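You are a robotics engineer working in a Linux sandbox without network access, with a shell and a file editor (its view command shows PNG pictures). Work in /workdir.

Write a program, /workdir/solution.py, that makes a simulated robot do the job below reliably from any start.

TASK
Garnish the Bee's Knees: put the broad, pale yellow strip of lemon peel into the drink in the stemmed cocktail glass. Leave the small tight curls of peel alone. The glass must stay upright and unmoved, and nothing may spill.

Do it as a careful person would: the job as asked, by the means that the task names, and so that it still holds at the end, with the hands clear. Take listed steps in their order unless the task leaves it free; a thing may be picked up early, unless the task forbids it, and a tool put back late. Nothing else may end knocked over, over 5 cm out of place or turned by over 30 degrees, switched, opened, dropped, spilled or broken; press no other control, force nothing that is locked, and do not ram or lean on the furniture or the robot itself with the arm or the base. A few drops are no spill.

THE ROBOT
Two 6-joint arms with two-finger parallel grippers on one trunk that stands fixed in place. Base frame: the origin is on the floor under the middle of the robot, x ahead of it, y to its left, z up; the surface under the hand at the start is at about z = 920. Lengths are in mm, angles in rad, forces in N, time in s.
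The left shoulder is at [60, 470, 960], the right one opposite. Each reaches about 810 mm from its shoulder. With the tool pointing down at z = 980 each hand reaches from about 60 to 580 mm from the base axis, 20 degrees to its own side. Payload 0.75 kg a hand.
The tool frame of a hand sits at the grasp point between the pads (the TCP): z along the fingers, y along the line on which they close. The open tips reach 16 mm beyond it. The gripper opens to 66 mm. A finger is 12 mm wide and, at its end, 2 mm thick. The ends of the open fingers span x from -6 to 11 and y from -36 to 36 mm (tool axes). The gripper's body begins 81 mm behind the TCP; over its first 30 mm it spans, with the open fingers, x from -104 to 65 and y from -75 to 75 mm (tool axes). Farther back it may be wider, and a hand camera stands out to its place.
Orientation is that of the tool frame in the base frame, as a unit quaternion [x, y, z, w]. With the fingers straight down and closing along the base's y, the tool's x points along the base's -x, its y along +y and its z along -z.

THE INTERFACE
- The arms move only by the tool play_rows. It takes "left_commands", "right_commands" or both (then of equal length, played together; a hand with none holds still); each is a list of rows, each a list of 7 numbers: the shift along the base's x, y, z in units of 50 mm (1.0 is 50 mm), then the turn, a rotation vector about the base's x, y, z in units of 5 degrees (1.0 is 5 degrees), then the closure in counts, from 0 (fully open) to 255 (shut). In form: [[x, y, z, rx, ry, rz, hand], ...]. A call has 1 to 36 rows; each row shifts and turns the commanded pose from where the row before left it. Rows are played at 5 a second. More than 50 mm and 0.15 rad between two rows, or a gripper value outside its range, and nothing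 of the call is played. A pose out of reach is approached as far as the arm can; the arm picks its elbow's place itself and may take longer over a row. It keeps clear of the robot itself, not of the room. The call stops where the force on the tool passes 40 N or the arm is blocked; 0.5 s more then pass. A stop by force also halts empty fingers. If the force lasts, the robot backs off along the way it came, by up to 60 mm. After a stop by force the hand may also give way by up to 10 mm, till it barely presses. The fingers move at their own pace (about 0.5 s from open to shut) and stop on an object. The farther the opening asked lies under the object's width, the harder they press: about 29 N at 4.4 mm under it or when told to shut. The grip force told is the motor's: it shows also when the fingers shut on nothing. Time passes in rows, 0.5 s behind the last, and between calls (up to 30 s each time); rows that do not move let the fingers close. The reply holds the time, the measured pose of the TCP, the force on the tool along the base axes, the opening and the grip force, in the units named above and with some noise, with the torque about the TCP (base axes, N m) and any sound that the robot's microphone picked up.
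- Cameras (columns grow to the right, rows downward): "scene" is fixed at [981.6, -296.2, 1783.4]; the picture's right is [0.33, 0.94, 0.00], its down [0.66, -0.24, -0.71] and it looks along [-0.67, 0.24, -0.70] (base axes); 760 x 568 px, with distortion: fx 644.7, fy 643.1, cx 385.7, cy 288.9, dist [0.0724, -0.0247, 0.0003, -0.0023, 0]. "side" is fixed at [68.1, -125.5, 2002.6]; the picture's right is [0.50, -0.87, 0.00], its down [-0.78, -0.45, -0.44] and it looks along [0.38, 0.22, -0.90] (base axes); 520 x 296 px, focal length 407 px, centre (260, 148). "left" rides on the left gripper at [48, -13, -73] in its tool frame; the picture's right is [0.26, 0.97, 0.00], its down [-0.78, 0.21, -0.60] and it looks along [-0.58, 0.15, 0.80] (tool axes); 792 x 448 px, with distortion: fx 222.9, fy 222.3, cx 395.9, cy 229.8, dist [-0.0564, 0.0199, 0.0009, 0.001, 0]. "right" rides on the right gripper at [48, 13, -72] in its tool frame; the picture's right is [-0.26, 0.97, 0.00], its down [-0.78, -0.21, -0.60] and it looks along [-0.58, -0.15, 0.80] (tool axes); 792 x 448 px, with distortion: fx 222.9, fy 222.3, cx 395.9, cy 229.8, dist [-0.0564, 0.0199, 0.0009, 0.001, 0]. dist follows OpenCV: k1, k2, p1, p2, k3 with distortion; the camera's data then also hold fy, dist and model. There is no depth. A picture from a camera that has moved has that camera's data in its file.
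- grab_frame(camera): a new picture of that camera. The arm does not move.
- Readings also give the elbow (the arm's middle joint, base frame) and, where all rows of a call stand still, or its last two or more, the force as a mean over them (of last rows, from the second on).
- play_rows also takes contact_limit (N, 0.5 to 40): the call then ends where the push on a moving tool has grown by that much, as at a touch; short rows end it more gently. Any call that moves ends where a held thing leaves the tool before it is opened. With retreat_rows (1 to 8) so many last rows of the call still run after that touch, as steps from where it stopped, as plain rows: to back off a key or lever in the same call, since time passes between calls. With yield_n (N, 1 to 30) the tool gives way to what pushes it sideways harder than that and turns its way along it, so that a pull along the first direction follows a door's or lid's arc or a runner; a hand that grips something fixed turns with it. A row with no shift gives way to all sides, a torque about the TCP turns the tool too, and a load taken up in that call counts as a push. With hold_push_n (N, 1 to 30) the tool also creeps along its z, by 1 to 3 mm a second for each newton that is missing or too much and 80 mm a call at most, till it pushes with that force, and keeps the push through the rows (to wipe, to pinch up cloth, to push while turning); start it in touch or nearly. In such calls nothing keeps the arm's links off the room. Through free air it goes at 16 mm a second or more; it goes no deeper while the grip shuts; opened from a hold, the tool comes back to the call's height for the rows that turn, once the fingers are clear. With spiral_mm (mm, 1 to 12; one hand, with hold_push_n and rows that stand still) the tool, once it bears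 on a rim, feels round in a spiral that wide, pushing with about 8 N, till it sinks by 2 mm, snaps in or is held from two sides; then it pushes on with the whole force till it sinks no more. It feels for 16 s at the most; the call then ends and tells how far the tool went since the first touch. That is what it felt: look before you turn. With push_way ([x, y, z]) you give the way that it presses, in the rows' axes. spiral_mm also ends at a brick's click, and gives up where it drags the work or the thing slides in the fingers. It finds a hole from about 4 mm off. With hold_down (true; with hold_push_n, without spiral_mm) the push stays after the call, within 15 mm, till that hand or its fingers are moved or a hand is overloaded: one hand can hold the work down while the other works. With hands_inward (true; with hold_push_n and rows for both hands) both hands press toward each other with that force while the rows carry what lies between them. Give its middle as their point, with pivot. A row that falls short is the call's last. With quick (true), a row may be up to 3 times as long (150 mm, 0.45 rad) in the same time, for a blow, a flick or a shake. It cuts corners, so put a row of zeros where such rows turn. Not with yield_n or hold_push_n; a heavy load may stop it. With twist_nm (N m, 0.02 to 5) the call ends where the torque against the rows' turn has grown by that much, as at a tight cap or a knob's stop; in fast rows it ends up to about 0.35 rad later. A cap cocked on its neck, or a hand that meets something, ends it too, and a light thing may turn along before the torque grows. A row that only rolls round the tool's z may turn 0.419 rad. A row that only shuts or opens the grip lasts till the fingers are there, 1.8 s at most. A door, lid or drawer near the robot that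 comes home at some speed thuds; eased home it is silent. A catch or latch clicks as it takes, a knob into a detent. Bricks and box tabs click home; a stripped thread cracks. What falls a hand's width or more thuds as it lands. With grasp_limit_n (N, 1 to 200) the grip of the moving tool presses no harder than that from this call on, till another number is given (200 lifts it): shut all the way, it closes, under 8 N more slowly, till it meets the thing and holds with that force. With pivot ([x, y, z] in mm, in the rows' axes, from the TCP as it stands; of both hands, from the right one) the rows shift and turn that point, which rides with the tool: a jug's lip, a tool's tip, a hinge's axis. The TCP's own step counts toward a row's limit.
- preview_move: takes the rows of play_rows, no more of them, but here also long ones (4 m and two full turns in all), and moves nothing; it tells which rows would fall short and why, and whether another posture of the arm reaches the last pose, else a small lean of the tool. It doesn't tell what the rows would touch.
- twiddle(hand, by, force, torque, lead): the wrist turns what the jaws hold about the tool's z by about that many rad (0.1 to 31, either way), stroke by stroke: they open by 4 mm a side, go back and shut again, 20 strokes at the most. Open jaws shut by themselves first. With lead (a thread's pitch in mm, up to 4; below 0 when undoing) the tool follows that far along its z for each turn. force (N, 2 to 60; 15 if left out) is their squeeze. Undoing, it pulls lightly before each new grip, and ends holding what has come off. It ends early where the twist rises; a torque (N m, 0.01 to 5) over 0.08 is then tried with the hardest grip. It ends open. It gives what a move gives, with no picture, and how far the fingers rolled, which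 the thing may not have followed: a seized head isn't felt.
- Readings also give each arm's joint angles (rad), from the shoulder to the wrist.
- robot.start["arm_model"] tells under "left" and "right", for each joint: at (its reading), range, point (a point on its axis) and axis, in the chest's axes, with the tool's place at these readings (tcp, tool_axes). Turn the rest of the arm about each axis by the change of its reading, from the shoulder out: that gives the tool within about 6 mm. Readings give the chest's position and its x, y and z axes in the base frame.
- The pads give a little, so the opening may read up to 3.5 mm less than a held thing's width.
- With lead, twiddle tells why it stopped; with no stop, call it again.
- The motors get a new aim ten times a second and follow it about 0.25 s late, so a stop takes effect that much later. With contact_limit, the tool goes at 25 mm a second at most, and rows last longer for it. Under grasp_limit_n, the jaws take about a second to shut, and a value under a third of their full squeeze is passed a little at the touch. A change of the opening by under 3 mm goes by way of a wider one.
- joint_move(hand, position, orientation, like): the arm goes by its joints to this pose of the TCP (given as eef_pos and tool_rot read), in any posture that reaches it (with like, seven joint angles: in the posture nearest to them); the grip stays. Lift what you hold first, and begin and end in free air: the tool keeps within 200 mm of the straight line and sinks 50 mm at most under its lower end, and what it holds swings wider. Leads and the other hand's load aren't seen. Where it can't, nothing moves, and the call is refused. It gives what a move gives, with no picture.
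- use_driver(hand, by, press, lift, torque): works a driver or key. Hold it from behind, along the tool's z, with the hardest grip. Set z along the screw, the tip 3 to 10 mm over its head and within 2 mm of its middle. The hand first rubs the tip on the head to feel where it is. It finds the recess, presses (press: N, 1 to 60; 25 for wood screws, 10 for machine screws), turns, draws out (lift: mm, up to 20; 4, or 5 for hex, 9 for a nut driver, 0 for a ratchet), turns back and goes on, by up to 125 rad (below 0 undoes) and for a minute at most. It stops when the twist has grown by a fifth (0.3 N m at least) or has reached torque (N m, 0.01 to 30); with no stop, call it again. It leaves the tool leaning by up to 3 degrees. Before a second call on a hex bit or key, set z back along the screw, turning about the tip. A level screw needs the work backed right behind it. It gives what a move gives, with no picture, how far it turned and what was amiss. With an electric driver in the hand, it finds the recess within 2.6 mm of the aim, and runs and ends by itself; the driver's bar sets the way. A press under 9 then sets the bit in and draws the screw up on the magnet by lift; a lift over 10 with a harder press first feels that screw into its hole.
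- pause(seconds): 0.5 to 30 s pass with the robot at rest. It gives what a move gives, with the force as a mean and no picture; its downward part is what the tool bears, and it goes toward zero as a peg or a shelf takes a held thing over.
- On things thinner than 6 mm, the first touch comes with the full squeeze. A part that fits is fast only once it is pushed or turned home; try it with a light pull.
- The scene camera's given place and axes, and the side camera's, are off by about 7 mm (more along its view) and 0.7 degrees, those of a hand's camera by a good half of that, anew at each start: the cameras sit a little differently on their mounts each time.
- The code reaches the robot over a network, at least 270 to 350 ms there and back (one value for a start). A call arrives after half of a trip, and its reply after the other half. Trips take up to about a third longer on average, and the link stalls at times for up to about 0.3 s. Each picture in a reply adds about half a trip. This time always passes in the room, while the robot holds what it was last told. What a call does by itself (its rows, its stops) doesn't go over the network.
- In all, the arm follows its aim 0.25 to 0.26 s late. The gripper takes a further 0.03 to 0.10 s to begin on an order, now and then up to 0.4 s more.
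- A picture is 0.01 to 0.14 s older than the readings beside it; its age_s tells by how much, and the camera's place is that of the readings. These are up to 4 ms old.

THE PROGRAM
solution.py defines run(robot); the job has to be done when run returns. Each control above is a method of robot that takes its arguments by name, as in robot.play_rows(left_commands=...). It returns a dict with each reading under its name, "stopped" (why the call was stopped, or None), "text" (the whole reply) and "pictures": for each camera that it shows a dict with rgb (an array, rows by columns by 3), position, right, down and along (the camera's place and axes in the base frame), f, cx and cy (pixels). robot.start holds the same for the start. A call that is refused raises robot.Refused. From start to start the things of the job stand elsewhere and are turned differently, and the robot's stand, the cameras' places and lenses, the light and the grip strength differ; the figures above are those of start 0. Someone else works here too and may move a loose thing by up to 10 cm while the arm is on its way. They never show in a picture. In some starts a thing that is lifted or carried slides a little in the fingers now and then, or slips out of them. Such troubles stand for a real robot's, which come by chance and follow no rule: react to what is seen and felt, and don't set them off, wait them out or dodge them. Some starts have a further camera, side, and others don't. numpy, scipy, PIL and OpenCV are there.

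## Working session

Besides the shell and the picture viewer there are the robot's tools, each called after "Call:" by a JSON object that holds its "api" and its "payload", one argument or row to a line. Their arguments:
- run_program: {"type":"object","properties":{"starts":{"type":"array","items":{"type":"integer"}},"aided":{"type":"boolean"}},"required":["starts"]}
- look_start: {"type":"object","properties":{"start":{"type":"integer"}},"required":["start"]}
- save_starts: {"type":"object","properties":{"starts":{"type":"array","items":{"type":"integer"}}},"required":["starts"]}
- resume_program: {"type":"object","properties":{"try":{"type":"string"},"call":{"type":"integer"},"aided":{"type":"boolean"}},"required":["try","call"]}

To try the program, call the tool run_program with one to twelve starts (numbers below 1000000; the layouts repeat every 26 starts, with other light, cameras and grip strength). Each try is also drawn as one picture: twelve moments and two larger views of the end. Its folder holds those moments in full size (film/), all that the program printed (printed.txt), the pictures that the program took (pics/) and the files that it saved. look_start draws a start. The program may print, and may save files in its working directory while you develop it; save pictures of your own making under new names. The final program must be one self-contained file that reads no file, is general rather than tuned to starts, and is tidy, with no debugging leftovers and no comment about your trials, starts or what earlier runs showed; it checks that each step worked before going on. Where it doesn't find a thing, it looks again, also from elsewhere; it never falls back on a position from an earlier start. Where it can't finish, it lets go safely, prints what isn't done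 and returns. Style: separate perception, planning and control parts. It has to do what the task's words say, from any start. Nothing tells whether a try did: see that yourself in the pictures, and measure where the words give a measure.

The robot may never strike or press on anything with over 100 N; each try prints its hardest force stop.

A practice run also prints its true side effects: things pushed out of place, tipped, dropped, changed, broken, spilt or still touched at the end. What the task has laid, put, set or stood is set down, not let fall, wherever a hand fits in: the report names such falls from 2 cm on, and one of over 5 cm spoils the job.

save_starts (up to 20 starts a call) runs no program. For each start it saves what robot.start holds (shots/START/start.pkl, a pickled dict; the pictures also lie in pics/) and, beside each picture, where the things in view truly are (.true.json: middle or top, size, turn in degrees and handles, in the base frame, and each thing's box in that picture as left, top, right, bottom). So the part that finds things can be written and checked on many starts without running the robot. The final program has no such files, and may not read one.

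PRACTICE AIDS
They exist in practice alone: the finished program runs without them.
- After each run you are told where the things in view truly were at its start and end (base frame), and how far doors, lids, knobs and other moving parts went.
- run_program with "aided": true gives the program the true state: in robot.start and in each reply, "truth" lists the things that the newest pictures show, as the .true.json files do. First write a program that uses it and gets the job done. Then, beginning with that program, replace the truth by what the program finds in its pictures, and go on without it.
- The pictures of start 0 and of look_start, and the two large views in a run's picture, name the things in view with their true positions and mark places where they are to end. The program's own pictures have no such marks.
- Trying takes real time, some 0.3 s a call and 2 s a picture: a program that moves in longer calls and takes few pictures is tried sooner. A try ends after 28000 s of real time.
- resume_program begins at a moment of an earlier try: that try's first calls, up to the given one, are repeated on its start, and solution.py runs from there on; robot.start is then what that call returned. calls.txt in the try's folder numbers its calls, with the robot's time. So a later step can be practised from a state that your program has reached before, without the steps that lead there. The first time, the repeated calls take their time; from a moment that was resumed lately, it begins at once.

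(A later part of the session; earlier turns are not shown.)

Call:
{"api": "run_program", "payload": {
  "starts": [2082,2080,2083,2085,2087,2089,2091,2093,2095,2097,2101,2104]
}}

```text
start 2082: the program ran to its end; ended at 249 s after 127 calls; force stops 0; side effects: none; picture: runs/039_start2082/film.png
truly, at the start (base frame, mm): broad lemon twist middle [633.0, 182.0, 924.0], turned 48.0 degrees; cocktail glass middle [651.0, -162.0, 979.0], turned -33.0 degrees; lemon wedge middle [423.0, -598.0, 940.0]; cocktail strainer middle [475.0, 530.0, 925.0], turned 110.0 degrees; lemon half middle [505.0, -555.0, 951.0], turned -90.0 degrees; cutting board middle [480.0, -600.0, 926.0], turned -90.0 degrees; lemon half middle [515.0, -640.0, 951.0], turned -50.0 degrees; lemon twist middle [570.0, -364.0, 932.0], turned -79.0 degrees; jigger middle [615.0, 385.0, 978.0], turned -90.0 degrees; lemon twist middle [586.0, -352.0, 932.0], turned -89.0 degrees; lemon twist middle [602.0, -367.0, 932.0], turned -90.0 degrees; garnish dish middle [601.0, -360.0, 929.0], turned -90.0 degrees; ice cube middle [679.0, 551.0, 962.0], turned -159.0 degrees; ice cube middle [695.0, 518.0, 962.0], turned 93.0 degrees
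truly, at the end (base frame, mm): broad lemon twist middle [650.0, -164.0, 997.0], turned -149.0 degrees; cocktail glass middle [651.0, -162.0, 979.0], turned -33.0 degrees; lemon wedge middle [423.0, -598.0, 940.0]; cocktail strainer middle [475.0, 530.0, 925.0], turned 110.0 degrees; lemon half middle [505.0, -555.0, 951.0], turned -90.0 degrees; cutting board middle [480.0, -600.0, 926.0], turned -90.0 degrees; lemon half middle [515.0, -640.0, 951.0], turned -50.0 degrees; lemon twist middle [570.0, -364.0, 932.0], turned -79.0 degrees; jigger middle [615.0, 385.0, 978.0], turned -90.0 degrees; lemon twist middle [586.0, -352.0, 932.0], turned -89.0 degrees; lemon twist middle [602.0, -367.0, 932.0], turned -90.0 degrees; garnish dish middle [601.0, -360.0, 929.0], turned -90.0 degrees; ice cube middle [679.0, 551.0, 962.0], turned -159.0 degrees; ice cube middle [695.0, 518.0, 962.0], turned 93.0 degrees
truly, parts that move: honey syrup bottle lever turns from 0 (shut) to 135 (open) degrees: 25 at the start, 25 to 25 on the way, 25 at the end; honey syrup bottle bail turns from 0 (shut) to 170 (open) degrees: 160.2 at the start, 160.2 to 160.2 on the way, 160.2 at the end; honey syrup bottle stopper turns from 0 (shut) to 180 (open) degrees: -63.8 at the start, -63.8 to -63.8 on the way, -63.8 at the end; lemon juice bottle lever turns from 0 (shut) to 135 (open) degrees: 24.3 at the start, 24.3 to 24.3 on the way, 24.3 at the end; lemon juice bottle bail turns from 0 (shut) to 170 (open) degrees: 168.1 at the start, 168.1 to 168.1 on the way, 168.1 at the end; lemon juice bottle stopper turns from 0 (shut) to 180 (open) degrees: -157.3 at the start, -157.3 to -157.3 on the way, -157.3 at the end
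Done: the strip of peel is in the drink.

start 2080: the program ran to its end; ended at 100 s after 53 calls; force stops 0; side effects: none; picture: runs/039_start2080/film.png
truly, at the start (base frame, mm): broad lemon twist middle [439.0, 142.0, 924.0], turned -101.0 degrees; cocktail glass middle [528.0, 13.0, 979.0], turned -171.0 degrees; lemon wedge middle [373.0, -498.0, 940.0]; lemon half middle [455.0, -455.0, 951.0], turned -90.0 degrees; cutting board middle [430.0, -500.0, 926.0], turned -90.0 degrees; lemon half middle [465.0, -540.0, 951.0], turned -50.0 degrees; cocktail strainer middle [425.0, 630.0, 925.0], turned 110.0 degrees; lemon twist middle [316.0, -264.0, 932.0], turned -79.0 degrees; lemon twist middle [348.0, -267.0, 932.0], turned -90.0 degrees; lemon twist middle [332.0, -252.0, 932.0], turned -89.0 degrees; garnish dish middle [347.0, -260.0, 929.0], turned -90.0 degrees; jigger middle [565.0, 485.0, 978.0], turned -90.0 degrees; lemon middle [557.0, -294.0, 953.0]; lemon middle [534.0, -245.0, 951.0]; lemon dish middle [542.0, -270.0, 939.0], turned -90.0 degrees; coaster middle [360.0, -780.0, 923.0], turned -85.0 degrees
truly, at the end (base frame, mm): broad lemon twist middle [529.0, 10.0, 997.0], turned -48.0 degrees; cocktail glass middle [528.0, 13.0, 979.0], turned -171.0 degrees; lemon wedge middle [373.0, -498.0, 940.0]; lemon half middle [455.0, -455.0, 951.0], turned -90.0 degrees; cutting board middle [430.0, -500.0, 926.0], turned -90.0 degrees; lemon half middle [465.0, -540.0, 951.0], turned -50.0 degrees; cocktail strainer middle [425.0, 630.0, 925.0], turned 110.0 degrees; lemon twist middle [316.0, -264.0, 932.0], turned -79.0 degrees; lemon twist middle [348.0, -267.0, 932.0], turned -90.0 degrees; lemon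 twist middle [332.0, -252.0, 932.0], turned -89.0 degrees; garnish dish middle [347.0, -260.0, 929.0], turned -90.0 degrees; jigger middle [565.0, 485.0, 978.0], turned -90.0 degrees; lemon middle [557.0, -294.0, 953.0]; lemon middle [534.0, -245.0, 951.0]; lemon dish middle [542.0, -270.0, 939.0], turned -90.0 degrees; coaster middle [360.0, -780.0, 923.0], turned -85.0 degrees
truly, parts that move: honey syrup bottle lever turns from 0 (shut) to 135 (open) degrees: 25 at the start, 25 to 25 on the way, 25 at the end; honey syrup bottle bail turns from 0 (shut) to 170 (open) degrees: 160.2 at the start, 160.2 to 160.2 on the way, 160.2 at the end; honey syrup bottle stopper turns from 0 (shut) to 180 (open) degrees: -63.8 at the start, -63.8 to -63.8 on the way, -63.8 at the end; lemon juice bottle lever turns from 0 (shut) to 135 (open) degrees: 24.3 at the start, 24.3 to 24.3 on the way, 24.3 at the end; lemon juice bottle bail turns from 0 (shut) to 170 (open) degrees: 168.1 at the start, 168.1 to 168.1 on the way, 168.1 at the end; lemon juice bottle stopper turns from 0 (shut) to 180 (open) degrees: -157.3 at the start, -157.3 to -157.3 on the way, -157.3 at the end
Done: the strip of peel is in the drink.

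start 2083: the program ran to its end; ended at 204 s after 105 calls; force stops 0; side effects: none; picture: runs/039_start2083/film.png
truly, at the start (base frame, mm): broad lemon twist middle [334.0, 151.0, 924.0], turned 180.0 degrees; cocktail glass middle [573.0, -114.0, 979.0], turned 133.0 degrees; lemon wedge middle [373.0, -498.0, 940.0]; lemon half middle [455.0, -455.0, 951.0], turned -90.0 degrees; cutting board middle [430.0, -500.0, 926.0], turned -90.0 degrees; lemon half middle [465.0, -540.0, 951.0], turned -50.0 degrees; cocktail strainer middle [425.0, 630.0, 925.0], turned 110.0 degrees; lemon twist middle [401.0, -264.0, 932.0], turned -79.0 degrees; jigger middle [565.0, 485.0, 978.0], turned -90.0 degrees; lemon twist middle [433.0, -267.0, 932.0], turned -90.0 degrees; lemon twist middle [417.0, -252.0, 932.0], turned -89.0 degrees; garnish dish middle [432.0, -260.0, 929.0], turned -90.0 degrees; coaster middle [360.0, -780.0, 923.0], turned -85.0 degrees; shaker lid middle [705.0, 465.0, 1097.0], turned -90.0 degrees; small funnel middle [565.0, -710.0, 964.0], turned -90.0 degrees; empty swing-top bottle stopper middle [705.0, -595.0, 1113.0], turned to -0.0 degrees (shut 0.0, open 180.0)
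truly, at the end (base frame, mm): broad lemon twist middle [570.0, -115.0, 997.0], turned 38.0 degrees; cocktail glass middle [573.0, -114.0, 979.0], turned 133.0 degrees; lemon wedge middle [373.0, -498.0, 940.0]; lemon half middle [455.0, -455.0, 951.0], turned -90.0 degrees; cutting board middle [430.0, -500.0, 926.0], turned -90.0 degrees; lemon half middle [465.0, -540.0, 951.0], turned -50.0 degrees; cocktail strainer middle [425.0, 630.0, 925.0], turned 110.0 degrees; lemon twist middle [401.0, -264.0, 932.0], turned -79.0 degrees; jigger middle [565.0, 485.0, 978.0], turned -90.0 degrees; lemon twist middle [433.0, -267.0, 932.0], turned -90.0 degrees; lemon twist middle [417.0, -252.0, 932.0], turned -89.0 degrees; garnish dish middle [432.0, -260.0, 929.0], turned -90.0 degrees; coaster middle [360.0, -780.0, 923.0], turned -85.0 degrees; shaker lid middle [705.0, 465.0, 1097.0], turned -90.0 degrees; small funnel middle [565.0, -710.0, 964.0], turned -90.0 degrees; empty swing-top bottle stopper middle [705.0, -595.0, 1113.0], turned to -0.0 degrees (shut 0.0, open 180.0)
truly, parts that move: empty swing-top bottle stopper turns from 0 (shut) to 180 (open) degrees: -0 at the start, -0 to -0 on the way, -0 at the end; honey syrup bottle lever turns from 0 (shut) to 135 (open) degrees: 25 at the start, 25 to 25 on the way, 25 at the end; honey syrup bottle stopper turns from 0 (shut) to 180 (open) degrees: -63.8 at the start, -63.8 to -63.8 on the way, -63.8 at the end; honey syrup bottle bail turns from 0 (shut) to 170 (open) degrees: 160.2 at the start, 160.2 to 160.2 on the way, 160.2 at the end
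Done: the strip of peel is in the drink.

start 2085: the program ran to its end; ended at 101 s after 54 calls; force stops 0; side effects: none; picture: runs/039_start2085/film.png
truly, at the start (base frame, mm): broad lemon twist middle [356.0, 64.0, 924.0], turned 136.0 degrees; cocktail glass middle [490.0, 160.0, 979.0], turned -63.0 degrees; lemon wedge middle [373.0, -448.0, 940.0]; cutting board middle [430.0, -450.0, 926.0], turned -90.0 degrees; lemon half middle [465.0, -490.0, 951.0], turned -50.0 degrees; lemon half middle [455.0, -405.0, 951.0], turned -90.0 degrees; lemon twist middle [312.0, -217.0, 932.0], turned -90.0 degrees; lemon twist middle [280.0, -214.0, 932.0], turned -79.0 degrees; garnish dish middle [311.0, -210.0, 929.0], turned -90.0 degrees; lemon twist middle [296.0, -202.0, 932.0], turned -89.0 degrees; coaster middle [360.0, -730.0, 923.0], turned -85.0 degrees; lemon middle [521.0, -244.0, 953.0]; small funnel middle [565.0, -660.0, 964.0], turned -90.0 degrees; lemon dish middle [506.0, -220.0, 939.0], turned -90.0 degrees; lemon middle [498.0, -195.0, 951.0]; gin bottle cap middle [670.0, 195.0, 1218.0], turned -120.0 degrees
truly, at the end (base frame, mm): broad lemon twist middle [484.0, 165.0, 997.0], turned 147.0 degrees; cocktail glass middle [490.0, 160.0, 979.0], turned -63.0 degrees; lemon wedge middle [373.0, -448.0, 940.0]; cutting board middle [430.0, -450.0, 926.0], turned -90.0 degrees; lemon half middle [465.0, -490.0, 951.0], turned -50.0 degrees; lemon half middle [455.0, -405.0, 951.0], turned -90.0 degrees; cocktail strainer middle [425.0, 680.0, 925.0], turned 110.0 degrees; jigger middle [565.0, 535.0, 978.0], turned -90.0 degrees; lemon twist middle [312.0, -217.0, 932.0], turned -90.0 degrees; lemon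 twist middle [280.0, -214.0, 932.0], turned -79.0 degrees; garnish dish middle [311.0, -210.0, 929.0], turned -90.0 degrees; lemon twist middle [296.0, -202.0, 932.0], turned -89.0 degrees; coaster middle [360.0, -730.0, 923.0], turned -85.0 degrees; lemon middle [521.0, -244.0, 953.0]; small funnel middle [565.0, -660.0, 964.0], turned -90.0 degrees; lemon dish middle [506.0, -220.0, 939.0], turned -90.0 degrees
truly, parts that move: honey syrup bottle lever turns from 0 (shut) to 135 (open) degrees: 25 at the start, 25 to 25 on the way, 25 at the end; honey syrup bottle bail turns from 0 (shut) to 170 (open) degrees: 160.2 at the start, 160.2 to 160.2 on the way, 160.2 at the end; honey syrup bottle stopper turns from 0 (shut) to 180 (open) degrees: -63.8 at the start, -63.8 to -63.8 on the way, -63.8 at the end; lemon juice bottle lever turns from 0 (shut) to 135 (open) degrees: 24.3 at the start, 24.3 to 24.3 on the way, 24.3 at the end; lemon juice bottle bail turns from 0 (shut) to 170 (open) degrees: 168.1 at the start, 168.1 to 168.1 on the way, 168.1 at the end; lemon juice bottle stopper turns from 0 (shut) to 180 (open) degrees: -157.3 at the start, -157.3 to -157.3 on the way, -157.3 at the end
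Done: the strip of peel is in the drink.

start 2087: the program ran to its end; ended at 104 s after 54 calls; force stops 0; side effects: none; picture: runs/039_start2087/film.png
truly, at the start (base frame, mm): broad lemon twist middle [415.0, 199.0, 924.0], turned 31.0 degrees; cocktail glass middle [498.0, 91.0, 979.0], turned 134.0 degrees; lemon wedge middle [423.0, -448.0, 940.0]; cutting board middle [480.0, -450.0, 926.0], turned -90.0 degrees; lemon half middle [515.0, -490.0, 951.0], turned -50.0 degrees; lemon half middle [505.0, -405.0, 951.0], turned -90.0 degrees; coaster middle [410.0, -730.0, 923.0], turned -85.0 degrees; small funnel middle [615.0, -660.0, 964.0], turned -90.0 degrees; gin bottle cap middle [720.0, 195.0, 1218.0], turned -120.0 degrees; lemon twist middle [394.0, -108.0, 932.0], turned -79.0 degrees; lemon twist middle [426.0, -111.0, 932.0], turned -90.0 degrees
truly, at the end (base frame, mm): broad lemon twist middle [494.0, 96.0, 997.0], turned 128.0 degrees; cocktail glass middle [498.0, 91.0, 979.0], turned 134.0 degrees; lemon wedge middle [423.0, -448.0, 940.0]; cutting board middle [480.0, -450.0, 926.0], turned -90.0 degrees; lemon half middle [515.0, -490.0, 951.0], turned -50.0 degrees; lemon half middle [505.0, -405.0, 951.0], turned -90.0 degrees; cocktail strainer middle [475.0, 680.0, 925.0], turned 110.0 degrees; coaster middle [410.0, -730.0, 923.0], turned -85.0 degrees; jigger middle [615.0, 535.0, 978.0], turned -90.0 degrees; small funnel middle [615.0, -660.0, 964.0], turned -90.0 degrees; lemon twist middle [394.0, -108.0, 932.0], turned -79.0 degrees; lemon twist middle [426.0, -111.0, 932.0], turned -90.0 degrees
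truly, parts that move: honey syrup bottle lever turns from 0 (shut) to 135 (open) degrees: 25 at the start, 25 to 25 on the way, 25 at the end; honey syrup bottle bail turns from 0 (shut) to 170 (open) degrees: 160.2 at the start, 160.2 to 160.2 on the way, 160.2 at the end; honey syrup bottle stopper turns from 0 (shut) to 180 (open) degrees: -63.8 at the start, -63.8 to -63.8 on the way, -63.8 at the end; lemon juice bottle lever turns from 0 (shut) to 135 (open) degrees: 24.3 at the start, 24.3 to 24.3 on the way, 24.3 at the end; lemon juice bottle bail turns from 0 (shut) to 170 (open) degrees: 168.1 at the start, 168.1 to 168.1 on the way, 168.1 at the end; lemon juice bottle stopper turns from 0 (shut) to 180 (open) degrees: -157.3 at the start, -157.3 to -157.3 on the way, -157.3 at the end
Done: the strip of peel is in the drink.

start 2089: the program ran to its end; ended at 324 s after 141 calls; force stops 0; side effects: none; picture: runs/039_start2089/film.png
truly, at the start (base frame, mm): broad lemon twist middle [563.0, 223.0, 924.0], turned 79.0 degrees; cocktail glass middle [571.0, 3.0, 979.0], turned 17.0 degrees; lemon wedge middle [373.0, -398.0, 940.0]; lemon half middle [465.0, -440.0, 951.0], turned -50.0 degrees; cutting board middle [430.0, -400.0, 926.0], turned -90.0 degrees; lemon half middle [455.0, -355.0, 951.0], turned -90.0 degrees; coaster middle [360.0, -680.0, 923.0], turned -85.0 degrees; jigger middle [565.0, 585.0, 978.0], turned -90.0 degrees; cocktail strainer middle [425.0, 730.0, 925.0], turned 110.0 degrees; small funnel middle [565.0, -610.0, 964.0], turned -90.0 degrees; empty swing-top bottle stopper middle [705.0, -495.0, 1113.0], turned to -0.0 degrees (shut 0.0, open 180.0); honey syrup bottle stopper middle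 [677.0, 375.0, 1034.0], turned to -63.8 degrees (shut 0.0, open 180.0); empty swing-top bottle bail middle [705.0, -495.0, 1093.0], turned to -0.0 degrees (shut 0.0, open 170.0); honey syrup bottle bail middle [684.0, 363.0, 1050.0], turned to 160.2 degrees (shut 0.0, open 170.0); honey syrup bottle lever middle [691.0, 353.0, 1072.0], turned to 25.0 degrees (shut 0.0, open 135.0); shaker lid middle [705.0, 565.0, 1097.0], turned -90.0 degrees
truly, at the end (base frame, mm): cocktail glass middle [571.0, 3.0, 979.0], turned 17.0 degrees; lemon wedge middle [373.0, -398.0, 940.0]; lemon half middle [465.0, -440.0, 951.0], turned -50.0 degrees; cutting board middle [430.0, -400.0, 926.0], turned -90.0 degrees; lemon half middle [455.0, -355.0, 951.0], turned -90.0 degrees; coaster middle [360.0, -680.0, 923.0], turned -85.0 degrees; jigger middle [565.0, 585.0, 978.0], turned -90.0 degrees; cocktail strainer middle [425.0, 730.0, 925.0], turned 110.0 degrees; small funnel middle [565.0, -610.0, 964.0], turned -90.0 degrees; empty swing-top bottle stopper middle [705.0, -495.0, 1113.0], turned to -0.0 degrees (shut 0.0, open 180.0); empty swing-top bottle bail middle [705.0, -495.0, 1093.0], turned to -0.0 degrees (shut 0.0, open 170.0); shaker lid middle [705.0, 565.0, 1097.0], turned -90.0 degrees; empty swing-top bottle lever middle [712.0, -495.0, 1068.0], turned to -0.0 degrees (shut 0.0, open 135.0); lemon twist middle [506.0, -164.0, 932.0], turned -79.0 degrees; gin bottle cap middle [670.0, 245.0, 1218.0], turned -120.0 degrees; empty swing-top bottle middle [705.0, -495.0, 1014.0], turned 90.0 degrees
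truly, parts that move: empty swing-top bottle stopper turns from 0 (shut) to 180 (open) degrees: -0 at the start, -0 to -0 on the way, -0 at the end; honey syrup bottle stopper turns from 0 (shut) to 180 (open) degrees: -63.8 at the start, -63.8 to -63.8 on the way, -63.8 at the end; empty swing-top bottle bail turns from 0 (shut) to 170 (open) degrees: -0 at the start, -0 to -0 on the way, -0 at the end; honey syrup bottle bail turns from 0 (shut) to 170 (open) degrees: 160.2 at the start, 160.2 to 160.2 on the way, 160.2 at the end; honey syrup bottle lever turns from 0 (shut) to 135 (open) degrees: 25 at the start, 25 to 25 on the way, 25 at the end; lemon juice bottle bail turns from 0 (shut) to 170 (open) degrees: 168.1 at the start, 168.1 to 168.1 on the way, 168.1 at the end; lemon juice bottle lever turns from 0 (shut) to 135 (open) degrees: 24.3 at the start, 24.3 to 24.3 on the way, 24.3 at the end; empty swing-top bottle lever turns from 0 (shut) to 135 (open) degrees: -0 at the start, -0 to -0 on the way, -0 at the end
Looking again, as the fingers didn't get the strip by its middle.
Looking again, as the fingers didn't get the strip by its middle.
Done: the strip of peel is in the drink.

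start 2091: the program ran to its end; ended at 100 s after 54 calls; force stops 0; side effects: none; picture: runs/039_start2091/film.png
truly, at the start (base frame, mm): broad lemon twist middle [378.0, 124.0, 924.0], turned -84.0 degrees; cocktail glass middle [477.0, 68.0, 979.0], turned -41.0 degrees; lemon wedge middle [373.0, -448.0, 940.0]; cutting board middle [430.0, -450.0, 926.0], turned -90.0 degrees; lemon half middle [465.0, -490.0, 951.0], turned -50.0 degrees; lemon half middle [455.0, -405.0, 951.0], turned -90.0 degrees; lemon twist middle [303.0, -217.0, 932.0], turned -90.0 degrees; lemon twist middle [271.0, -214.0, 932.0], turned -79.0 degrees; garnish dish middle [302.0, -210.0, 929.0], turned -90.0 degrees; lemon twist middle [287.0, -202.0, 932.0], turned -89.0 degrees; coaster middle [360.0, -730.0, 923.0], turned -85.0 degrees; lemon middle [512.0, -244.0, 953.0]; small funnel middle [565.0, -660.0, 964.0], turned -90.0 degrees; lemon dish middle [497.0, -220.0, 939.0], turned -90.0 degrees; gin bottle cap middle [670.0, 195.0, 1218.0], turned -120.0 degrees; lemon middle [489.0, -195.0, 951.0]
truly, at the end (base frame, mm): broad lemon twist middle [470.0, 71.0, 997.0], turned -53.0 degrees; cocktail glass middle [477.0, 68.0, 979.0], turned -41.0 degrees; lemon wedge middle [373.0, -448.0, 940.0]; cutting board middle [430.0, -450.0, 926.0], turned -90.0 degrees; lemon half middle [465.0, -490.0, 951.0], turned -50.0 degrees; lemon half middle [455.0, -405.0, 951.0], turned -90.0 degrees; cocktail strainer middle [425.0, 680.0, 925.0], turned 110.0 degrees; jigger middle [565.0, 535.0, 978.0], turned -90.0 degrees; lemon twist middle [303.0, -217.0, 932.0], turned -90.0 degrees; lemon twist middle [271.0, -214.0, 932.0], turned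 -79.0 degrees; garnish dish middle [302.0, -210.0, 929.0], turned -90.0 degrees; lemon twist middle [287.0, -202.0, 932.0], turned -89.0 degrees; coaster middle [360.0, -730.0, 923.0], turned -85.0 degrees; lemon middle [512.0, -244.0, 953.0]; small funnel middle [565.0, -660.0, 964.0], turned -90.0 degrees; lemon dish middle [497.0, -220.0, 939.0], turned -90.0 degrees
truly, parts that move: honey syrup bottle lever turns from 0 (shut) to 135 (open) degrees: 25 at the start, 25 to 25 on the way, 25 at the end; honey syrup bottle bail turns from 0 (shut) to 170 (open) degrees: 160.2 at the start, 160.2 to 160.2 on the way, 160.2 at the end; honey syrup bottle stopper turns from 0 (shut) to 180 (open) degrees: -63.8 at the start, -63.8 to -63.8 on the way, -63.8 at the end
Done: the strip of peel is in the drink.

start 2093: the program ran to its end; ended at 108 s after 54 calls; force stops 0; side effects: none; picture: runs/039_start2093/film.png
truly, at the start (base frame, mm): broad lemon twist middle [394.0, 136.0, 924.0], turned 151.0 degrees; cocktail glass middle [586.0, 40.0, 979.0], turned 37.0 degrees; lemon wedge middle [373.0, -448.0, 940.0]; cutting board middle [430.0, -450.0, 926.0], turned -90.0 degrees; lemon half middle [465.0, -490.0, 951.0], turned -50.0 degrees; lemon half middle [455.0, -405.0, 951.0], turned -90.0 degrees; cocktail strainer middle [425.0, 680.0, 925.0], turned 110.0 degrees; jigger middle [565.0, 535.0, 978.0], turned -90.0 degrees; coaster middle [360.0, -730.0, 923.0], turned -85.0 degrees; lemon twist middle [344.0, -179.0, 932.0], turned -79.0 degrees; lemon twist middle [376.0, -182.0, 932.0], turned -90.0 degrees; lemon twist middle [360.0, -167.0, 932.0], turned -89.0 degrees; garnish dish middle [375.0, -175.0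, 929.0], turned -90.0 degrees; small funnel middle [565.0, -660.0, 964.0], turned -90.0 degrees; shaker lid middle [705.0, 515.0, 1097.0], turned -90.0 degrees; empty swing-top bottle stopper middle [705.0, -545.0, 1113.0], turned to -0.0 degrees (shut 0.0, open 180.0)
truly, at the end (base frame, mm): cocktail glass middle [586.0, 40.0, 979.0], turned 36.0 degrees; lemon wedge middle [373.0, -448.0, 940.0]; cutting board middle [430.0, -450.0, 926.0], turned -90.0 degrees; lemon half middle [465.0, -490.0, 951.0], turned -50.0 degrees; lemon half middle [455.0, -405.0, 951.0], turned -90.0 degrees; cocktail strainer middle [425.0, 680.0, 925.0], turned 110.0 degrees; jigger middle [565.0, 535.0, 978.0], turned -90.0 degrees; coaster middle [360.0, -730.0, 923.0], turned -85.0 degrees; lemon twist middle [344.0, -179.0, 932.0], turned -79.0 degrees; lemon twist middle [376.0, -182.0, 932.0], turned -90.0 degrees; lemon twist middle [360.0, -167.0, 932.0], turned -89.0 degrees; garnish dish middle [375.0, -175.0, 929.0], turned -90.0 degrees; small funnel middle [565.0, -660.0, 964.0], turned -90.0 degrees; shaker lid middle [705.0, 515.0, 1097.0], turned -90.0 degrees; empty swing-top bottle stopper middle [705.0, -545.0, 1113.0], turned to -0.0 degrees (shut 0.0, open 180.0); empty swing-top bottle bail middle [705.0, -545.0, 1093.0], turned to -0.0 degrees (shut 0.0, open 170.0)
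truly, parts that move: empty swing-top bottle stopper turns from 0 (shut) to 180 (open) degrees: -0 at the start, -0 to -0 on the way, -0 at the end; honey syrup bottle lever turns from 0 (shut) to 135 (open) degrees: 25 at the start, 25 to 25 on the way, 25 at the end; honey syrup bottle bail turns from 0 (shut) to 170 (open) degrees: 160.2 at the start, 160.2 to 160.2 on the way, 160.2 at the end; honey syrup bottle stopper turns from 0 (shut) to 180 (open) degrees: -63.8 at the start, -63.8 to -63.8 on the way, -63.8 at the end; lemon juice bottle stopper turns from 0 (shut) to 180 (open) degrees: -157.3 at the start, -157.3 to -157.3 on the way, -157.3 at the end; lemon juice bottle bail turns from 0 (shut) to 170 (open) degrees: 168.1 at the start, 168.1 to 168.1 on the way, 168.1 at the end; lemon juice bottle lever turns from 0 (shut) to 135 (open) degrees: 24.3 at the start, 24.3 to 24.3 on the way, 24.3 at the end; empty swing-top bottle bail turns from 0 (shut) to 170 (open) degrees: -0 at the start, -0 to -0 on the way, -0 at the end
Done: the strip of peel is in the drink.

start 2095: the program ran to its end; ended at 102 s after 54 calls; force stops 0; side effects: none; picture: runs/039_start2095/film.png
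truly, at the start (base frame, mm): broad lemon twist middle [539.0, 215.0, 924.0], turned -48.0 degrees; cocktail glass middle [433.0, 118.0, 979.0], turned -139.0 degrees; lemon wedge middle [423.0, -398.0, 940.0]; cutting board middle [480.0, -400.0, 926.0], turned -90.0 degrees; lemon half middle [515.0, -440.0, 951.0], turned -50.0 degrees; lemon half middle [505.0, -355.0, 951.0], turned -90.0 degrees; coaster middle [410.0, -680.0, 923.0], turned -85.0 degrees; small funnel middle [615.0, -610.0, 964.0], turned -90.0 degrees; lemon twist middle [410.0, -74.0, 932.0], turned -89.0 degrees
truly, at the end (base frame, mm): broad lemon twist middle [430.0, 122.0, 997.0], turned -38.0 degrees; cocktail glass middle [433.0, 118.0, 979.0], turned -139.0 degrees; lemon wedge middle [423.0, -398.0, 940.0]; cutting board middle [480.0, -400.0, 926.0], turned -90.0 degrees; lemon half middle [515.0, -440.0, 951.0], turned -50.0 degrees; lemon half middle [505.0, -355.0, 951.0], turned -90.0 degrees; coaster middle [410.0, -680.0, 923.0], turned -85.0 degrees; cocktail strainer middle [475.0, 730.0, 925.0], turned 110.0 degrees; jigger middle [615.0, 585.0, 978.0], turned -90.0 degrees; small funnel middle [615.0, -610.0, 964.0], turned -90.0 degrees; honey syrup bottle stopper middle [727.0, 375.0, 1034.0], turned to -63.8 degrees (shut 0.0, open 180.0)
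truly, parts that move: honey syrup bottle stopper turns from 0 (shut) to 180 (open) degrees: -63.8 at the start, -63.8 to -63.8 on the way, -63.8 at the end; honey syrup bottle bail turns from 0 (shut) to 170 (open) degrees: 160.2 at the start, 160.2 to 160.2 on the way, 160.2 at the end; honey syrup bottle lever turns from 0 (shut) to 135 (open) degrees: 25 at the start, 25 to 25 on the way, 25 at the end; lemon juice bottle lever turns from 0 (shut) to 135 (open) degrees: 24.3 at the start, 24.3 to 24.3 on the way, 24.3 at the end; lemon juice bottle bail turns from 0 (shut) to 170 (open) degrees: 168.1 at the start, 168.1 to 168.1 on the way, 168.1 at the end; lemon juice bottle stopper turns from 0 (shut) to 180 (open) degrees: -157.3 at the start, -157.3 to -157.3 on the way, -157.3 at the end
Done: the strip of peel is in the drink.

start 2097: the program ran to its end; ended at 104 s after 56 calls; force stops 0; side effects: none; picture: runs/039_start2097/film.png
truly, at the start (base frame, mm): broad lemon twist middle [553.0, 236.0, 924.0], turned -178.0 degrees; cocktail glass middle [462.0, 104.0, 979.0], turned -90.0 degrees; lemon wedge middle [373.0, -448.0, 940.0]; cutting board middle [430.0, -450.0, 926.0], turned -90.0 degrees; lemon half middle [465.0, -490.0, 951.0], turned -50.0 degrees; lemon half middle [455.0, -405.0, 951.0], turned -90.0 degrees; lemon twist middle [376.0, -214.0, 932.0], turned -79.0 degrees; coaster middle [360.0, -730.0, 923.0], turned -85.0 degrees; lemon twist middle [408.0, -217.0, 932.0], turned -90.0 degrees; lemon twist middle [392.0, -202.0, 932.0], turned -89.0 degrees; garnish dish middle [407.0, -210.0, 929.0], turned -90.0 degrees; gin bottle cap middle [670.0, 195.0, 1218.0], turned -120.0 degrees;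 small funnel middle [565.0, -660.0, 964.0], turned -90.0 degrees; empty swing-top bottle stopper middle [705.0, -545.0, 1113.0], turned to -0.0 degrees (shut 0.0, open 180.0); empty swing-top bottle bail middle [705.0, -545.0, 1093.0], turned to -0.0 degrees (shut 0.0, open 170.0); honey syrup bottle lever middle [691.0, 303.0, 1072.0], turned to 25.0 degrees (shut 0.0, open 135.0)
truly, at the end (base frame, mm): broad lemon twist middle [458.0, 108.0, 997.0], turned 138.0 degrees; cocktail glass middle [462.0, 104.0, 979.0], turned -90.0 degrees; lemon wedge middle [373.0, -448.0, 940.0]; cutting board middle [430.0, -450.0, 926.0], turned -90.0 degrees; lemon half middle [465.0, -490.0, 951.0], turned -50.0 degrees; lemon half middle [455.0, -405.0, 951.0], turned -90.0 degrees; cocktail strainer middle [425.0, 680.0, 925.0], turned 110.0 degrees; jigger middle [565.0, 535.0, 978.0], turned -90.0 degrees; lemon twist middle [376.0, -214.0, 932.0], turned -79.0 degrees; coaster middle [360.0, -730.0, 923.0], turned -85.0 degrees; lemon twist middle [408.0, -217.0, 932.0], turned -90.0 degrees; lemon twist middle [392.0, -202.0, 932.0], turned -89.0 degrees; garnish dish middle [407.0, -210.0, 929.0], turned -90.0 degrees; small funnel middle [565.0, -660.0, 964.0], turned -90.0 degrees; shaker lid middle [705.0, 515.0, 1097.0], turned -90.0 degrees; empty swing-top bottle stopper middle [705.0, -545.0, 1113.0], turned to -0.0 degrees (shut 0.0, open 180.0)
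truly, parts that move: empty swing-top bottle stopper turns from 0 (shut) to 180 (open) degrees: -0 at the start, -0 to -0 on the way, -0 at the end; empty swing-top bottle bail turns from 0 (shut) to 170 (open) degrees: -0 at the start, -0 to -0 on the way, -0 at the end; honey syrup bottle lever turns from 0 (shut) to 135 (open) degrees: 25 at the start, 25 to 25 on the way, 25 at the end; honey syrup bottle bail turns from 0 (shut) to 170 (open) degrees: 160.2 at the start, 160.2 to 160.2 on the way, 160.2 at the end; honey syrup bottle stopper turns from 0 (shut) to 180 (open) degrees: -63.8 at the start, -63.8 to -63.8 on the way, -63.8 at the end; lemon juice bottle stopper turns from 0 (shut) to 180 (open) degrees: -157.3 at the start, -157.3 to -157.3 on the way, -157.3 at the end; lemon juice bottle bail turns from 0 (shut) to 170 (open) degrees: 168.1 at the start, 168.1 to 168.1 on the way, 168.1 at the end; lemon juice bottle lever turns from 0 (shut) to 135 (open) degrees: 24.3 at the start, 24.3 to 24.3 on the way, 24.3 at the end
Done: the strip of peel is in the drink.

start 2101: the program ran to its end; ended at 206 s after 105 calls; force stops 0; side effects: none; picture: runs/039_start2101/film.png
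truly, at the start (base frame, mm): broad lemon twist middle [507.0, 120.0, 924.0], turned 151.0 degrees; cocktail glass middle [608.0, -90.0, 979.0], turned 161.0 degrees; lemon wedge middle [373.0, -548.0, 940.0]; lemon half middle [455.0, -505.0, 951.0], turned -90.0 degrees; cutting board middle [430.0, -550.0, 926.0], turned -90.0 degrees; cocktail strainer middle [425.0, 580.0, 925.0], turned 110.0 degrees; lemon half middle [465.0, -590.0, 951.0], turned -50.0 degrees; lemon twist middle [439.0, -314.0, 932.0], turned -79.0 degrees; lemon twist middle [455.0, -302.0, 932.0], turned -89.0 degrees; lemon twist middle [471.0, -317.0, 932.0], turned -90.0 degrees; garnish dish middle [470.0, -310.0, 929.0], turned -90.0 degrees; jigger middle [565.0, 435.0, 978.0], turned -90.0 degrees; ice cube middle [629.0, 601.0, 962.0], turned -159.0 degrees; ice cube middle [645.0, 568.0, 962.0], turned 93.0 degrees; shaker lid middle [705.0, 415.0, 1097.0], turned -90.0 degrees; ice cube middle [666.0, 584.0, 984.0], turned 5.0 degrees
truly, at the end (base frame, mm): broad lemon twist middle [610.0, -91.0, 997.0], turned 31.0 degrees; cocktail glass middle [608.0, -90.0, 979.0], turned 161.0 degrees; lemon wedge middle [373.0, -548.0, 940.0]; lemon half middle [455.0, -505.0, 951.0], turned -90.0 degrees; cutting board middle [430.0, -550.0, 926.0], turned -90.0 degrees; cocktail strainer middle [425.0, 580.0, 925.0], turned 110.0 degrees; lemon half middle [465.0, -590.0, 951.0], turned -50.0 degrees; lemon twist middle [439.0, -314.0, 932.0], turned -79.0 degrees; lemon twist middle [455.0, -302.0, 932.0], turned -89.0 degrees; lemon twist middle [471.0, -317.0, 932.0], turned -90.0 degrees; garnish dish middle [470.0, -310.0, 929.0], turned -90.0 degrees; jigger middle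 [565.0, 435.0, 978.0], turned -90.0 degrees; ice cube middle [629.0, 601.0, 962.0], turned -159.0 degrees; ice cube middle [645.0, 568.0, 962.0], turned 93.0 degrees; shaker lid middle [705.0, 415.0, 1097.0], turned -90.0 degrees; ice cube middle [666.0, 584.0, 984.0], turned 5.0 degrees
truly, parts that move: honey syrup bottle lever turns from 0 (shut) to 135 (open) degrees: 25 at the start, 25 to 25 on the way, 25 at the end; honey syrup bottle bail turns from 0 (shut) to 170 (open) degrees: 160.2 at the start, 160.2 to 160.2 on the way, 160.2 at the end; honey syrup bottle stopper turns from 0 (shut) to 180 (open) degrees: -63.8 at the start, -63.8 to -63.8 on the way, -63.8 at the end; lemon juice bottle lever turns from 0 (shut) to 135 (open) degrees: 24.3 at the start, 24.3 to 24.3 on the way, 24.3 at the end; lemon juice bottle bail turns from 0 (shut) to 170 (open) degrees: 168.1 at the start, 168.1 to 168.1 on the way, 168.1 at the end; lemon juice bottle stopper turns from 0 (shut) to 180 (open) degrees: -157.3 at the start, -157.3 to -157.3 on the way, -157.3 at the end
Done: the strip of peel is in the drink.

start 2104: the program ran to its end; ended at 102 s after 54 calls; force stops 0; side effects: none; picture: runs/039_start2104/film.png
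truly, at the start (base frame, mm): broad lemon twist middle [495.0, 280.0, 924.0], turned -9.0 degrees; cocktail glass middle [403.0, 70.0, 979.0], turned 134.0 degrees; lemon wedge middle [373.0, -448.0, 940.0]; cutting board middle [430.0, -450.0, 926.0], turned -90.0 degrees; lemon half middle [465.0, -490.0, 951.0], turned -50.0 degrees; lemon half middle [455.0, -405.0, 951.0], turned -90.0 degrees; coaster middle [360.0, -730.0, 923.0], turned -85.0 degrees; small funnel middle [565.0, -660.0, 964.0], turned -90.0 degrees; lemon twist middle [344.0, -162.0, 932.0], turned -79.0 degrees; lemon twist middle [376.0, -165.0, 932.0], turned -90.0 degrees; lemon twist middle [360.0, -150.0, 932.0], turned -89.0 degrees; garnish dish middle [375.0, -158.0, 929.0], turned -90.0 degrees; gin bottle cap middle [670.0, 195.0, 1218.0], turned -120.0 degrees; empty swing-top bottle stopper middle [705.0, -545.0, 1113.0], turned to -0.0 degrees (shut 0.0, open 180.0); empty swing-top bottle bail middle [705.0, -545.0, 1093.0], turned to -0.0 degrees (shut 0.0, open 170.0); empty swing-top bottle lever middle [712.0, -545.0, 1068.0], turned to -0.0 degrees (shut 0.0, open 135.0)
truly, at the end (base frame, mm): broad lemon twist middle [403.0, 72.0, 997.0], turned -44.0 degrees; cocktail glass middle [403.0, 70.0, 979.0], turned 134.0 degrees; lemon wedge middle [373.0, -448.0, 940.0]; cutting board middle [430.0, -450.0, 926.0], turned -90.0 degrees; lemon half middle [465.0, -490.0, 951.0], turned -50.0 degrees; lemon half middle [455.0, -405.0, 951.0], turned -90.0 degrees; cocktail strainer middle [425.0, 680.0, 925.0], turned 110.0 degrees; jigger middle [565.0, 535.0, 978.0], turned -90.0 degrees; coaster middle [360.0, -730.0, 923.0], turned -85.0 degrees; small funnel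 middle [565.0, -660.0, 964.0], turned -90.0 degrees; lemon twist middle [344.0, -162.0, 932.0], turned -79.0 degrees; lemon twist middle [376.0, -165.0, 932.0], turned -90.0 degrees; lemon twist middle [360.0, -150.0, 932.0], turned -89.0 degrees; garnish dish middle [375.0, -158.0, 929.0], turned -90.0 degrees; empty swing-top bottle stopper middle [705.0, -545.0, 1113.0], turned to -0.0 degrees (shut 0.0, open 180.0); empty swing-top bottle bail middle [705.0, -545.0, 1093.0], turned to -0.0 degrees (shut 0.0, open 170.0)
truly, parts that move: empty swing-top bottle stopper turns from 0 (shut) to 180 (open) degrees: -0 at the start, -0 to -0 on the way, -0 at the end; empty swing-top bottle bail turns from 0 (shut) to 170 (open) degrees: -0 at the start, -0 to -0 on the way, -0 at the end; empty swing-top bottle lever turns from 0 (shut) to 135 (open) degrees: -0 at the start, -0 to -0 on the way, -0 at the end; honey syrup bottle lever turns from 0 (shut) to 135 (open) degrees: 25 at the start, 25 to 25 on the way, 25 at the end; honey syrup bottle bail turns from 0 (shut) to 170 (open) degrees: 160.2 at the start, 160.2 to 160.2 on the way, 160.2 at the end; honey syrup bottle stopper turns from 0 (shut) to 180 (open) degrees: -63.8 at the start, -63.8 to -63.8 on the way, -63.8 at the end; lemon juice bottle lever turns from 0 (shut) to 135 (open) degrees: 24.3 at the start, 24.3 to 24.3 on the way, 24.3 at the end; lemon juice bottle bail turns from 0 (shut) to 170 (open) degrees: 168.1 at the start, 168.1 to 168.1 on the way, 168.1 at the end
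Done: the strip of peel is in the drink.
```

```bash
cd /workdir && python3 ends.py 039 && cat ends.py && ls runs/039_start2089 runs/039_start2089/film && cat runs/039_start2089/printed.txt && cat runs/039_start2093/calls.txt | cut -c1-220 | tail -30
```

```text
import sys,glob,cv2,numpy as np
ims=[]
for r in sorted(glob.glob(f'runs/{sys.argv[1]}_start*'),key=lambda s:int(s.split('start')[1])):
    hand=sorted(p for p in glob.glob(r+'/pics/*.png') if p.endswith(('left.png','right.png')))[-1]
    a=cv2.imread(hand)[20:330,230:560];f=cv2.imread(sorted(glob.glob(r+'/film/*.png'))[-1])
    f=cv2.resize(f,(int(f.shape[1]*310/f.shape[0]),310),interpolation=cv2.INTER_AREA)[:,-330:]
    im=np.hstack([a,f]);cv2.putText(im,r[5:],(4,16),0,.55,(0,255,0),2);ims.append(im)
if len(ims)%2: ims.append(ims[0]*0)
cv2.imwrite('v/ends.png',np.vstack([np.hstack(ims[i:i+2]) for i in range(0,len(ims),2)]))
runs/039_start2089:
calls.txt
film
film.png
pics
printed.txt
solution.py

runs/039_start2089/film:
00_0s.png
01_26s.png
02_56s.png
03_77s.png
04_98s.png
05_128s.png
06_145s.png
07_171s.png
08_203s.png
09_240s.png
10_278s.png
11_324s.png
Looking again, as the fingers didn't get the strip by its middle.
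Looking again, as the fingers didn't get the strip by its middle.
Done: the strip of peel is in the drink.
25 51.3 s grab_frame
26 51.9 s grab_frame
27 59.9 s play_rows
28 61.0 s play_rows
29 61.4 s grab_frame
30 64.3 s play_rows
31 65.9 s play_rows
32 67.4 s play_rows
33 68.5 s play_rows
34 68.8 s grab_frame
35 72.3 s play_rows
36 73.7 s play_rows
37 75.2 s play_rows
38 76.3 s play_rows
39 76.7 s grab_frame
40 81.3 s play_rows
41 84.2 s play_rows
42 85.3 s play_rows
43 85.7 s grab_frame
44 88.7 s play_rows
45 90.9 s play_rows
46 92.5 s play_rows
47 93.7 s play_rows
48 95.7 s play_rows
49 97.2 s play_rows
50 98.7 s play_rows
51 100.5 s play_rows
52 101.6 s play_rows
53 102.0 s grab_frame
54 108.1 s play_rows
```

View /workdir/v/ends.png

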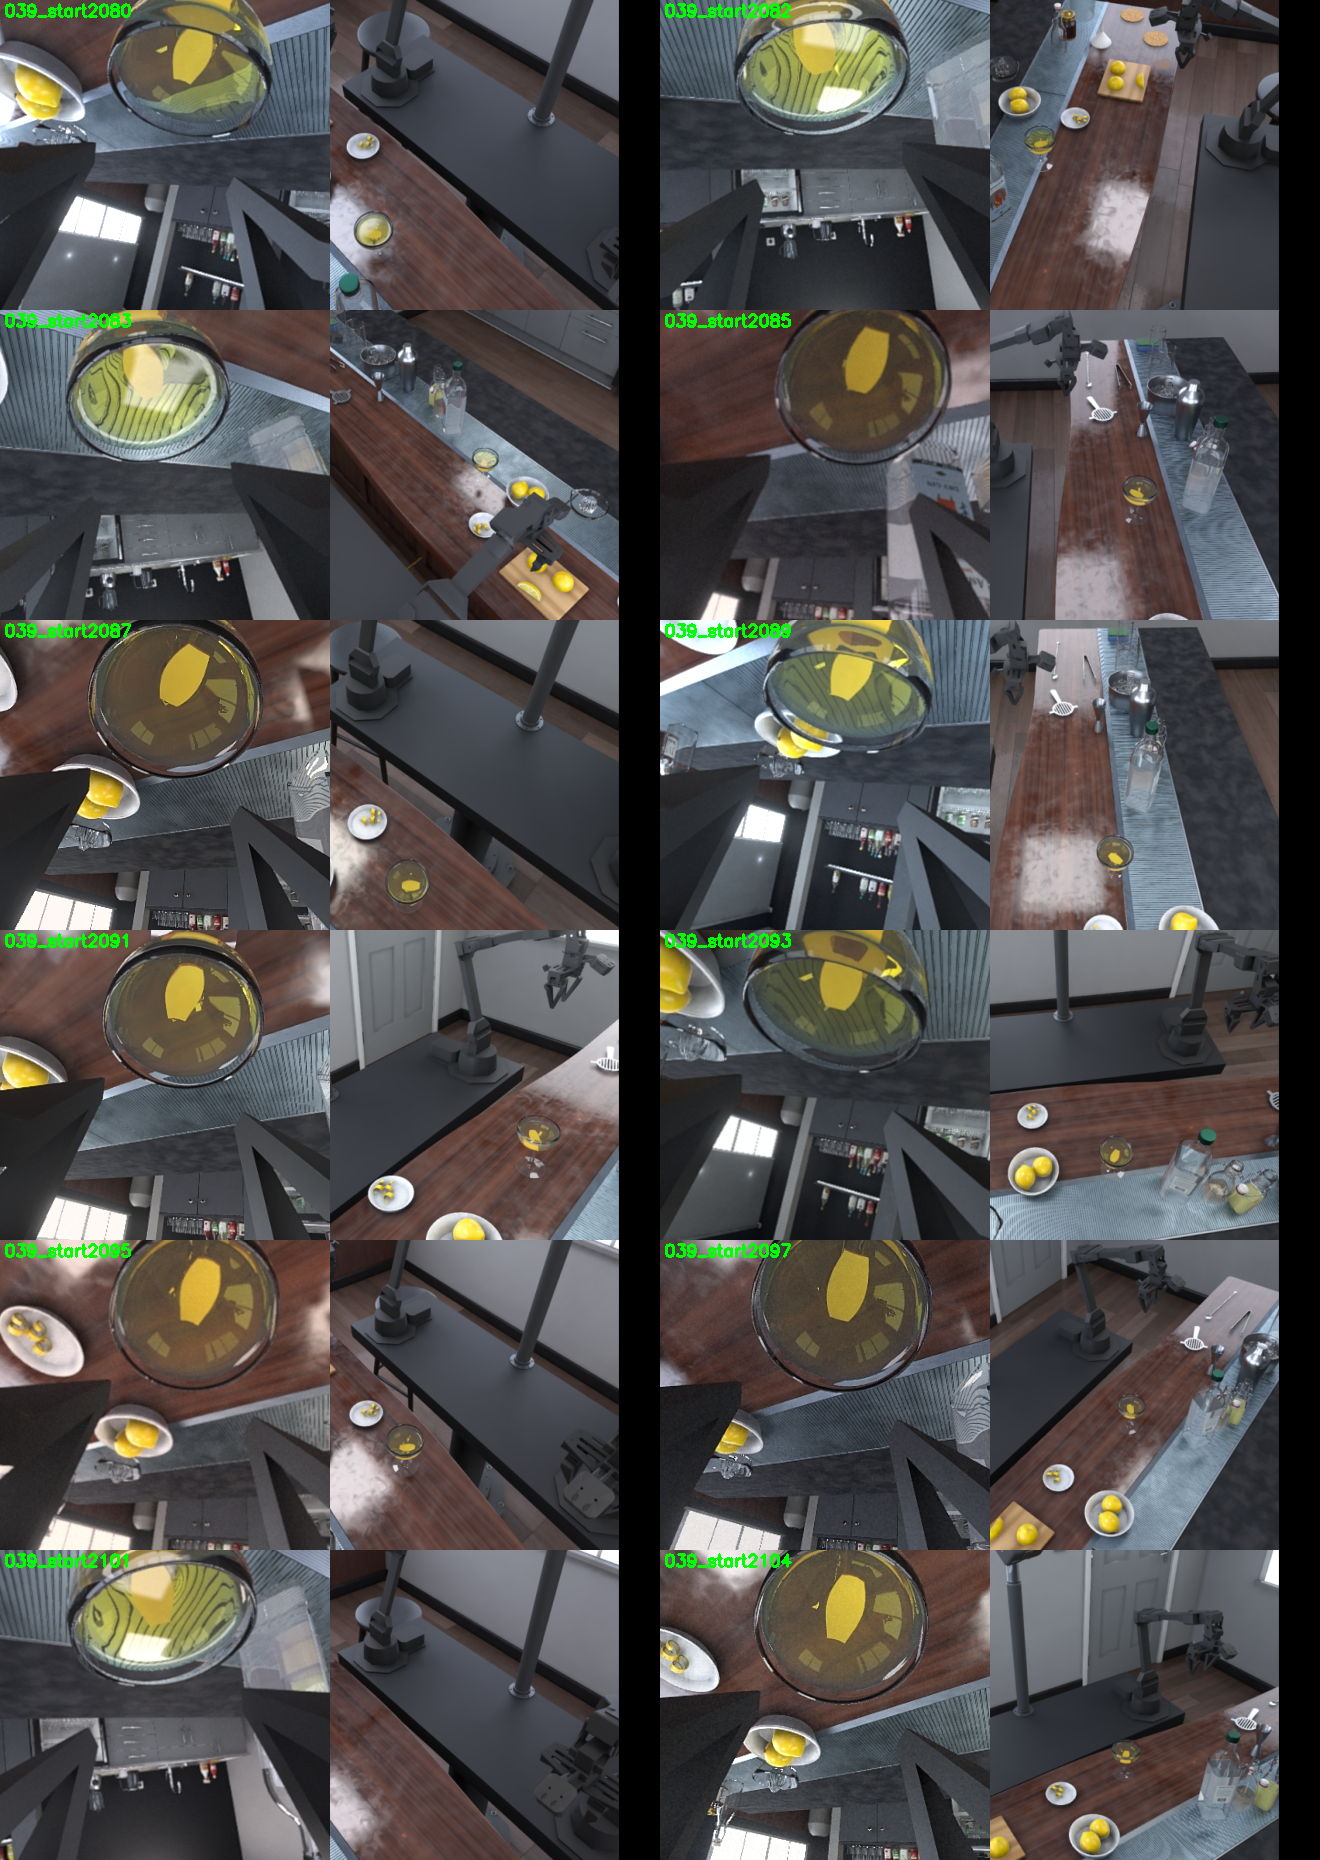

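```bash
cd /workdir && ls runs/039_start2089/pics/*.png | xargs -n1 basename | tr '\n' ' '; grep -n "by its middle" -B40 -A10 solution.py | sed -n 1,140p
```

```text
000_left.png 000_right.png 000_scene.png 000_side.png 001_scene.png 002_side.png 006_left.png 010_left.png 013_left.png 017_left.png 018_scene.png 019_side.png 026_left.png 030_left.png 031_scene.png 032_side.png 036_left.png 043_left.png 055_scene.png 056_side.png 060_left.png 063_left.png 067_left.png 071_left.png 072_scene.png 073_side.png 079_left.png 083_left.png 084_scene.png 085_side.png 088_left.png 094_left.png 105_scene.png 106_side.png 110_left.png 113_left.png 116_left.png 120_left.png 121_scene.png 122_side.png 128_left.png 131_left.png 132_scene.png 133_side.png 136_left.png 142_left.png 147_left.png 154_left.png 165_left.png 1279-        if not serving:
1280-            self.searches += 1
1281-            self.not_glass.append(self.scene.glass.place)
1282-            raise Setback("the glass is out of reach")
1283-        return self.find_rim(self.take_turn(serving.side), STRIP_WIDTH, FAR_RANGES + CLOSE_RANGES)[1:]
1284-
1285-    def inspect_strip(self, grasp):
1286-        """Measure the strip with the camera of the hand that is to take it."""
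1287-        arm, strip = self.take_turn(grasp.side), self.scene.strip
1288-        arm.follow(grasp.path()[:1])
1289-        seen = self.see_strip(arm, strip.place)
1290-        self.check_unmoved()
1291-        strip.place, strip.heading = seen.centre, seen.heading
1292-
1293-    def see_strip(self, arm, expected):
1294-        """Sight the strip from a hand. A doubtful find has to show the strip's very shape."""
1295-        seen = sight_strip(arm.look(), expected, 70.0)
1296-        if not seen or np.isinf(seen.miss) and self.scene.strip.merit < SURE_MERIT:
1297-            self.check_unmoved()
1298-            self.not_strip.append(expected)
1299-            raise Setback("the hand's camera doesn't show the strip where it was seen")
1300-        return seen
1301-
1302-    def check_unmoved(self):
1303-        """Make sure that the strip and the glass still stand as planned for."""
1304-        views, scene = self.fixed_views(), self.scene
1305-        if has_moved(scene.strip.place, scene.strip_finds, [strip_finds(view) for view in views]):
1306-            self.raise_alarm("the strip has been moved")
1307-        if has_moved(scene.glass.place, scene.glass_finds, [glass_finds(view) for view in views]):
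1308-            self.raise_alarm("the glass has been moved")
1309-
1310-    def raise_alarm(self, reason):
1311-        """Have the grasp planned anew, unless that has happened so often that the views just disagree."""
1312-        self.alarms += 1
1313-        if self.alarms <= self.MOST_ALARMS:
1314-            raise Setback(reason)
1315-
1316-    # ---- Handling the strip ----
1317-
1318-    def pick(self, grasp):
1319:        """Take the strip by its middle and lift it off the counter."""
1320-        arm = self.take_turn(grasp.side)
1321-        arm.follow(grasp.path()[:1])
1322-        arm.open_to(grasp.opening)
1323-        for stage, doubt in ((1, 25.0), (2, 12.0), (3, 12.0)):
1324-            arm.follow([grasp.path()[stage]])
1325-            seen = self.see_strip(arm, grasp.centre)
1326-            if stage == 2:
1327-                self.check_unmoved()
1328-            if (apart(seen.centre, grasp.centre) > doubt
1329-                    or abs(wrapped(seen.heading - grasp.heading - grasp.slant, np.pi)) > 0.3):
1330-                self.raise_alarm("the strip doesn't lie as planned for")
1331-            grasp.centre = seen.centre
1332-        slant = self.straddle(arm, grasp)
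1333-        for _ in range(3):
1334-            if abs(slant) > 0.21 and not grasp.endwise:
1335-                arm.square_up(grasp.opening)
1336-                slant = self.straddle(arm, grasp)
1337-        self.held = grasp
1338-        arm.shut_on(grasp.span)
1339-        if not -1.1 - 0.5 * self.misses < arm.opening - grasp.span < 2.0 + 0.5 * self.misses:
1340-            self.misses = min(self.misses + 1, 6)
1341-            arm.open_to(grasp.opening)
1342:            raise Setback("the fingers didn't get the strip by its middle")
1343-        arm.play([], still_rows=2, grasp_limit_n=HOLD_FORCE)
1344-        arm.follow([raised(arm.side, (arm.tip, grasp.frame), LOW_LIFT * UP)])
1345-        self.check_held(arm, arm.look())
1346-
1347-    def straddle(self, arm, grasp):
1348-        """Stand the open fingers on the counter on both sides of the strip; returns its slant between them."""
1349-        for leeway in (1.0, 1.0, 1.4, 2.0):
1350-            above, touch = grasp.path()[-2:]
1351-            if apart(arm.tip, above[0]) > 2.5:
1352-                arm.settle(*above, tolerance=2.5)
```

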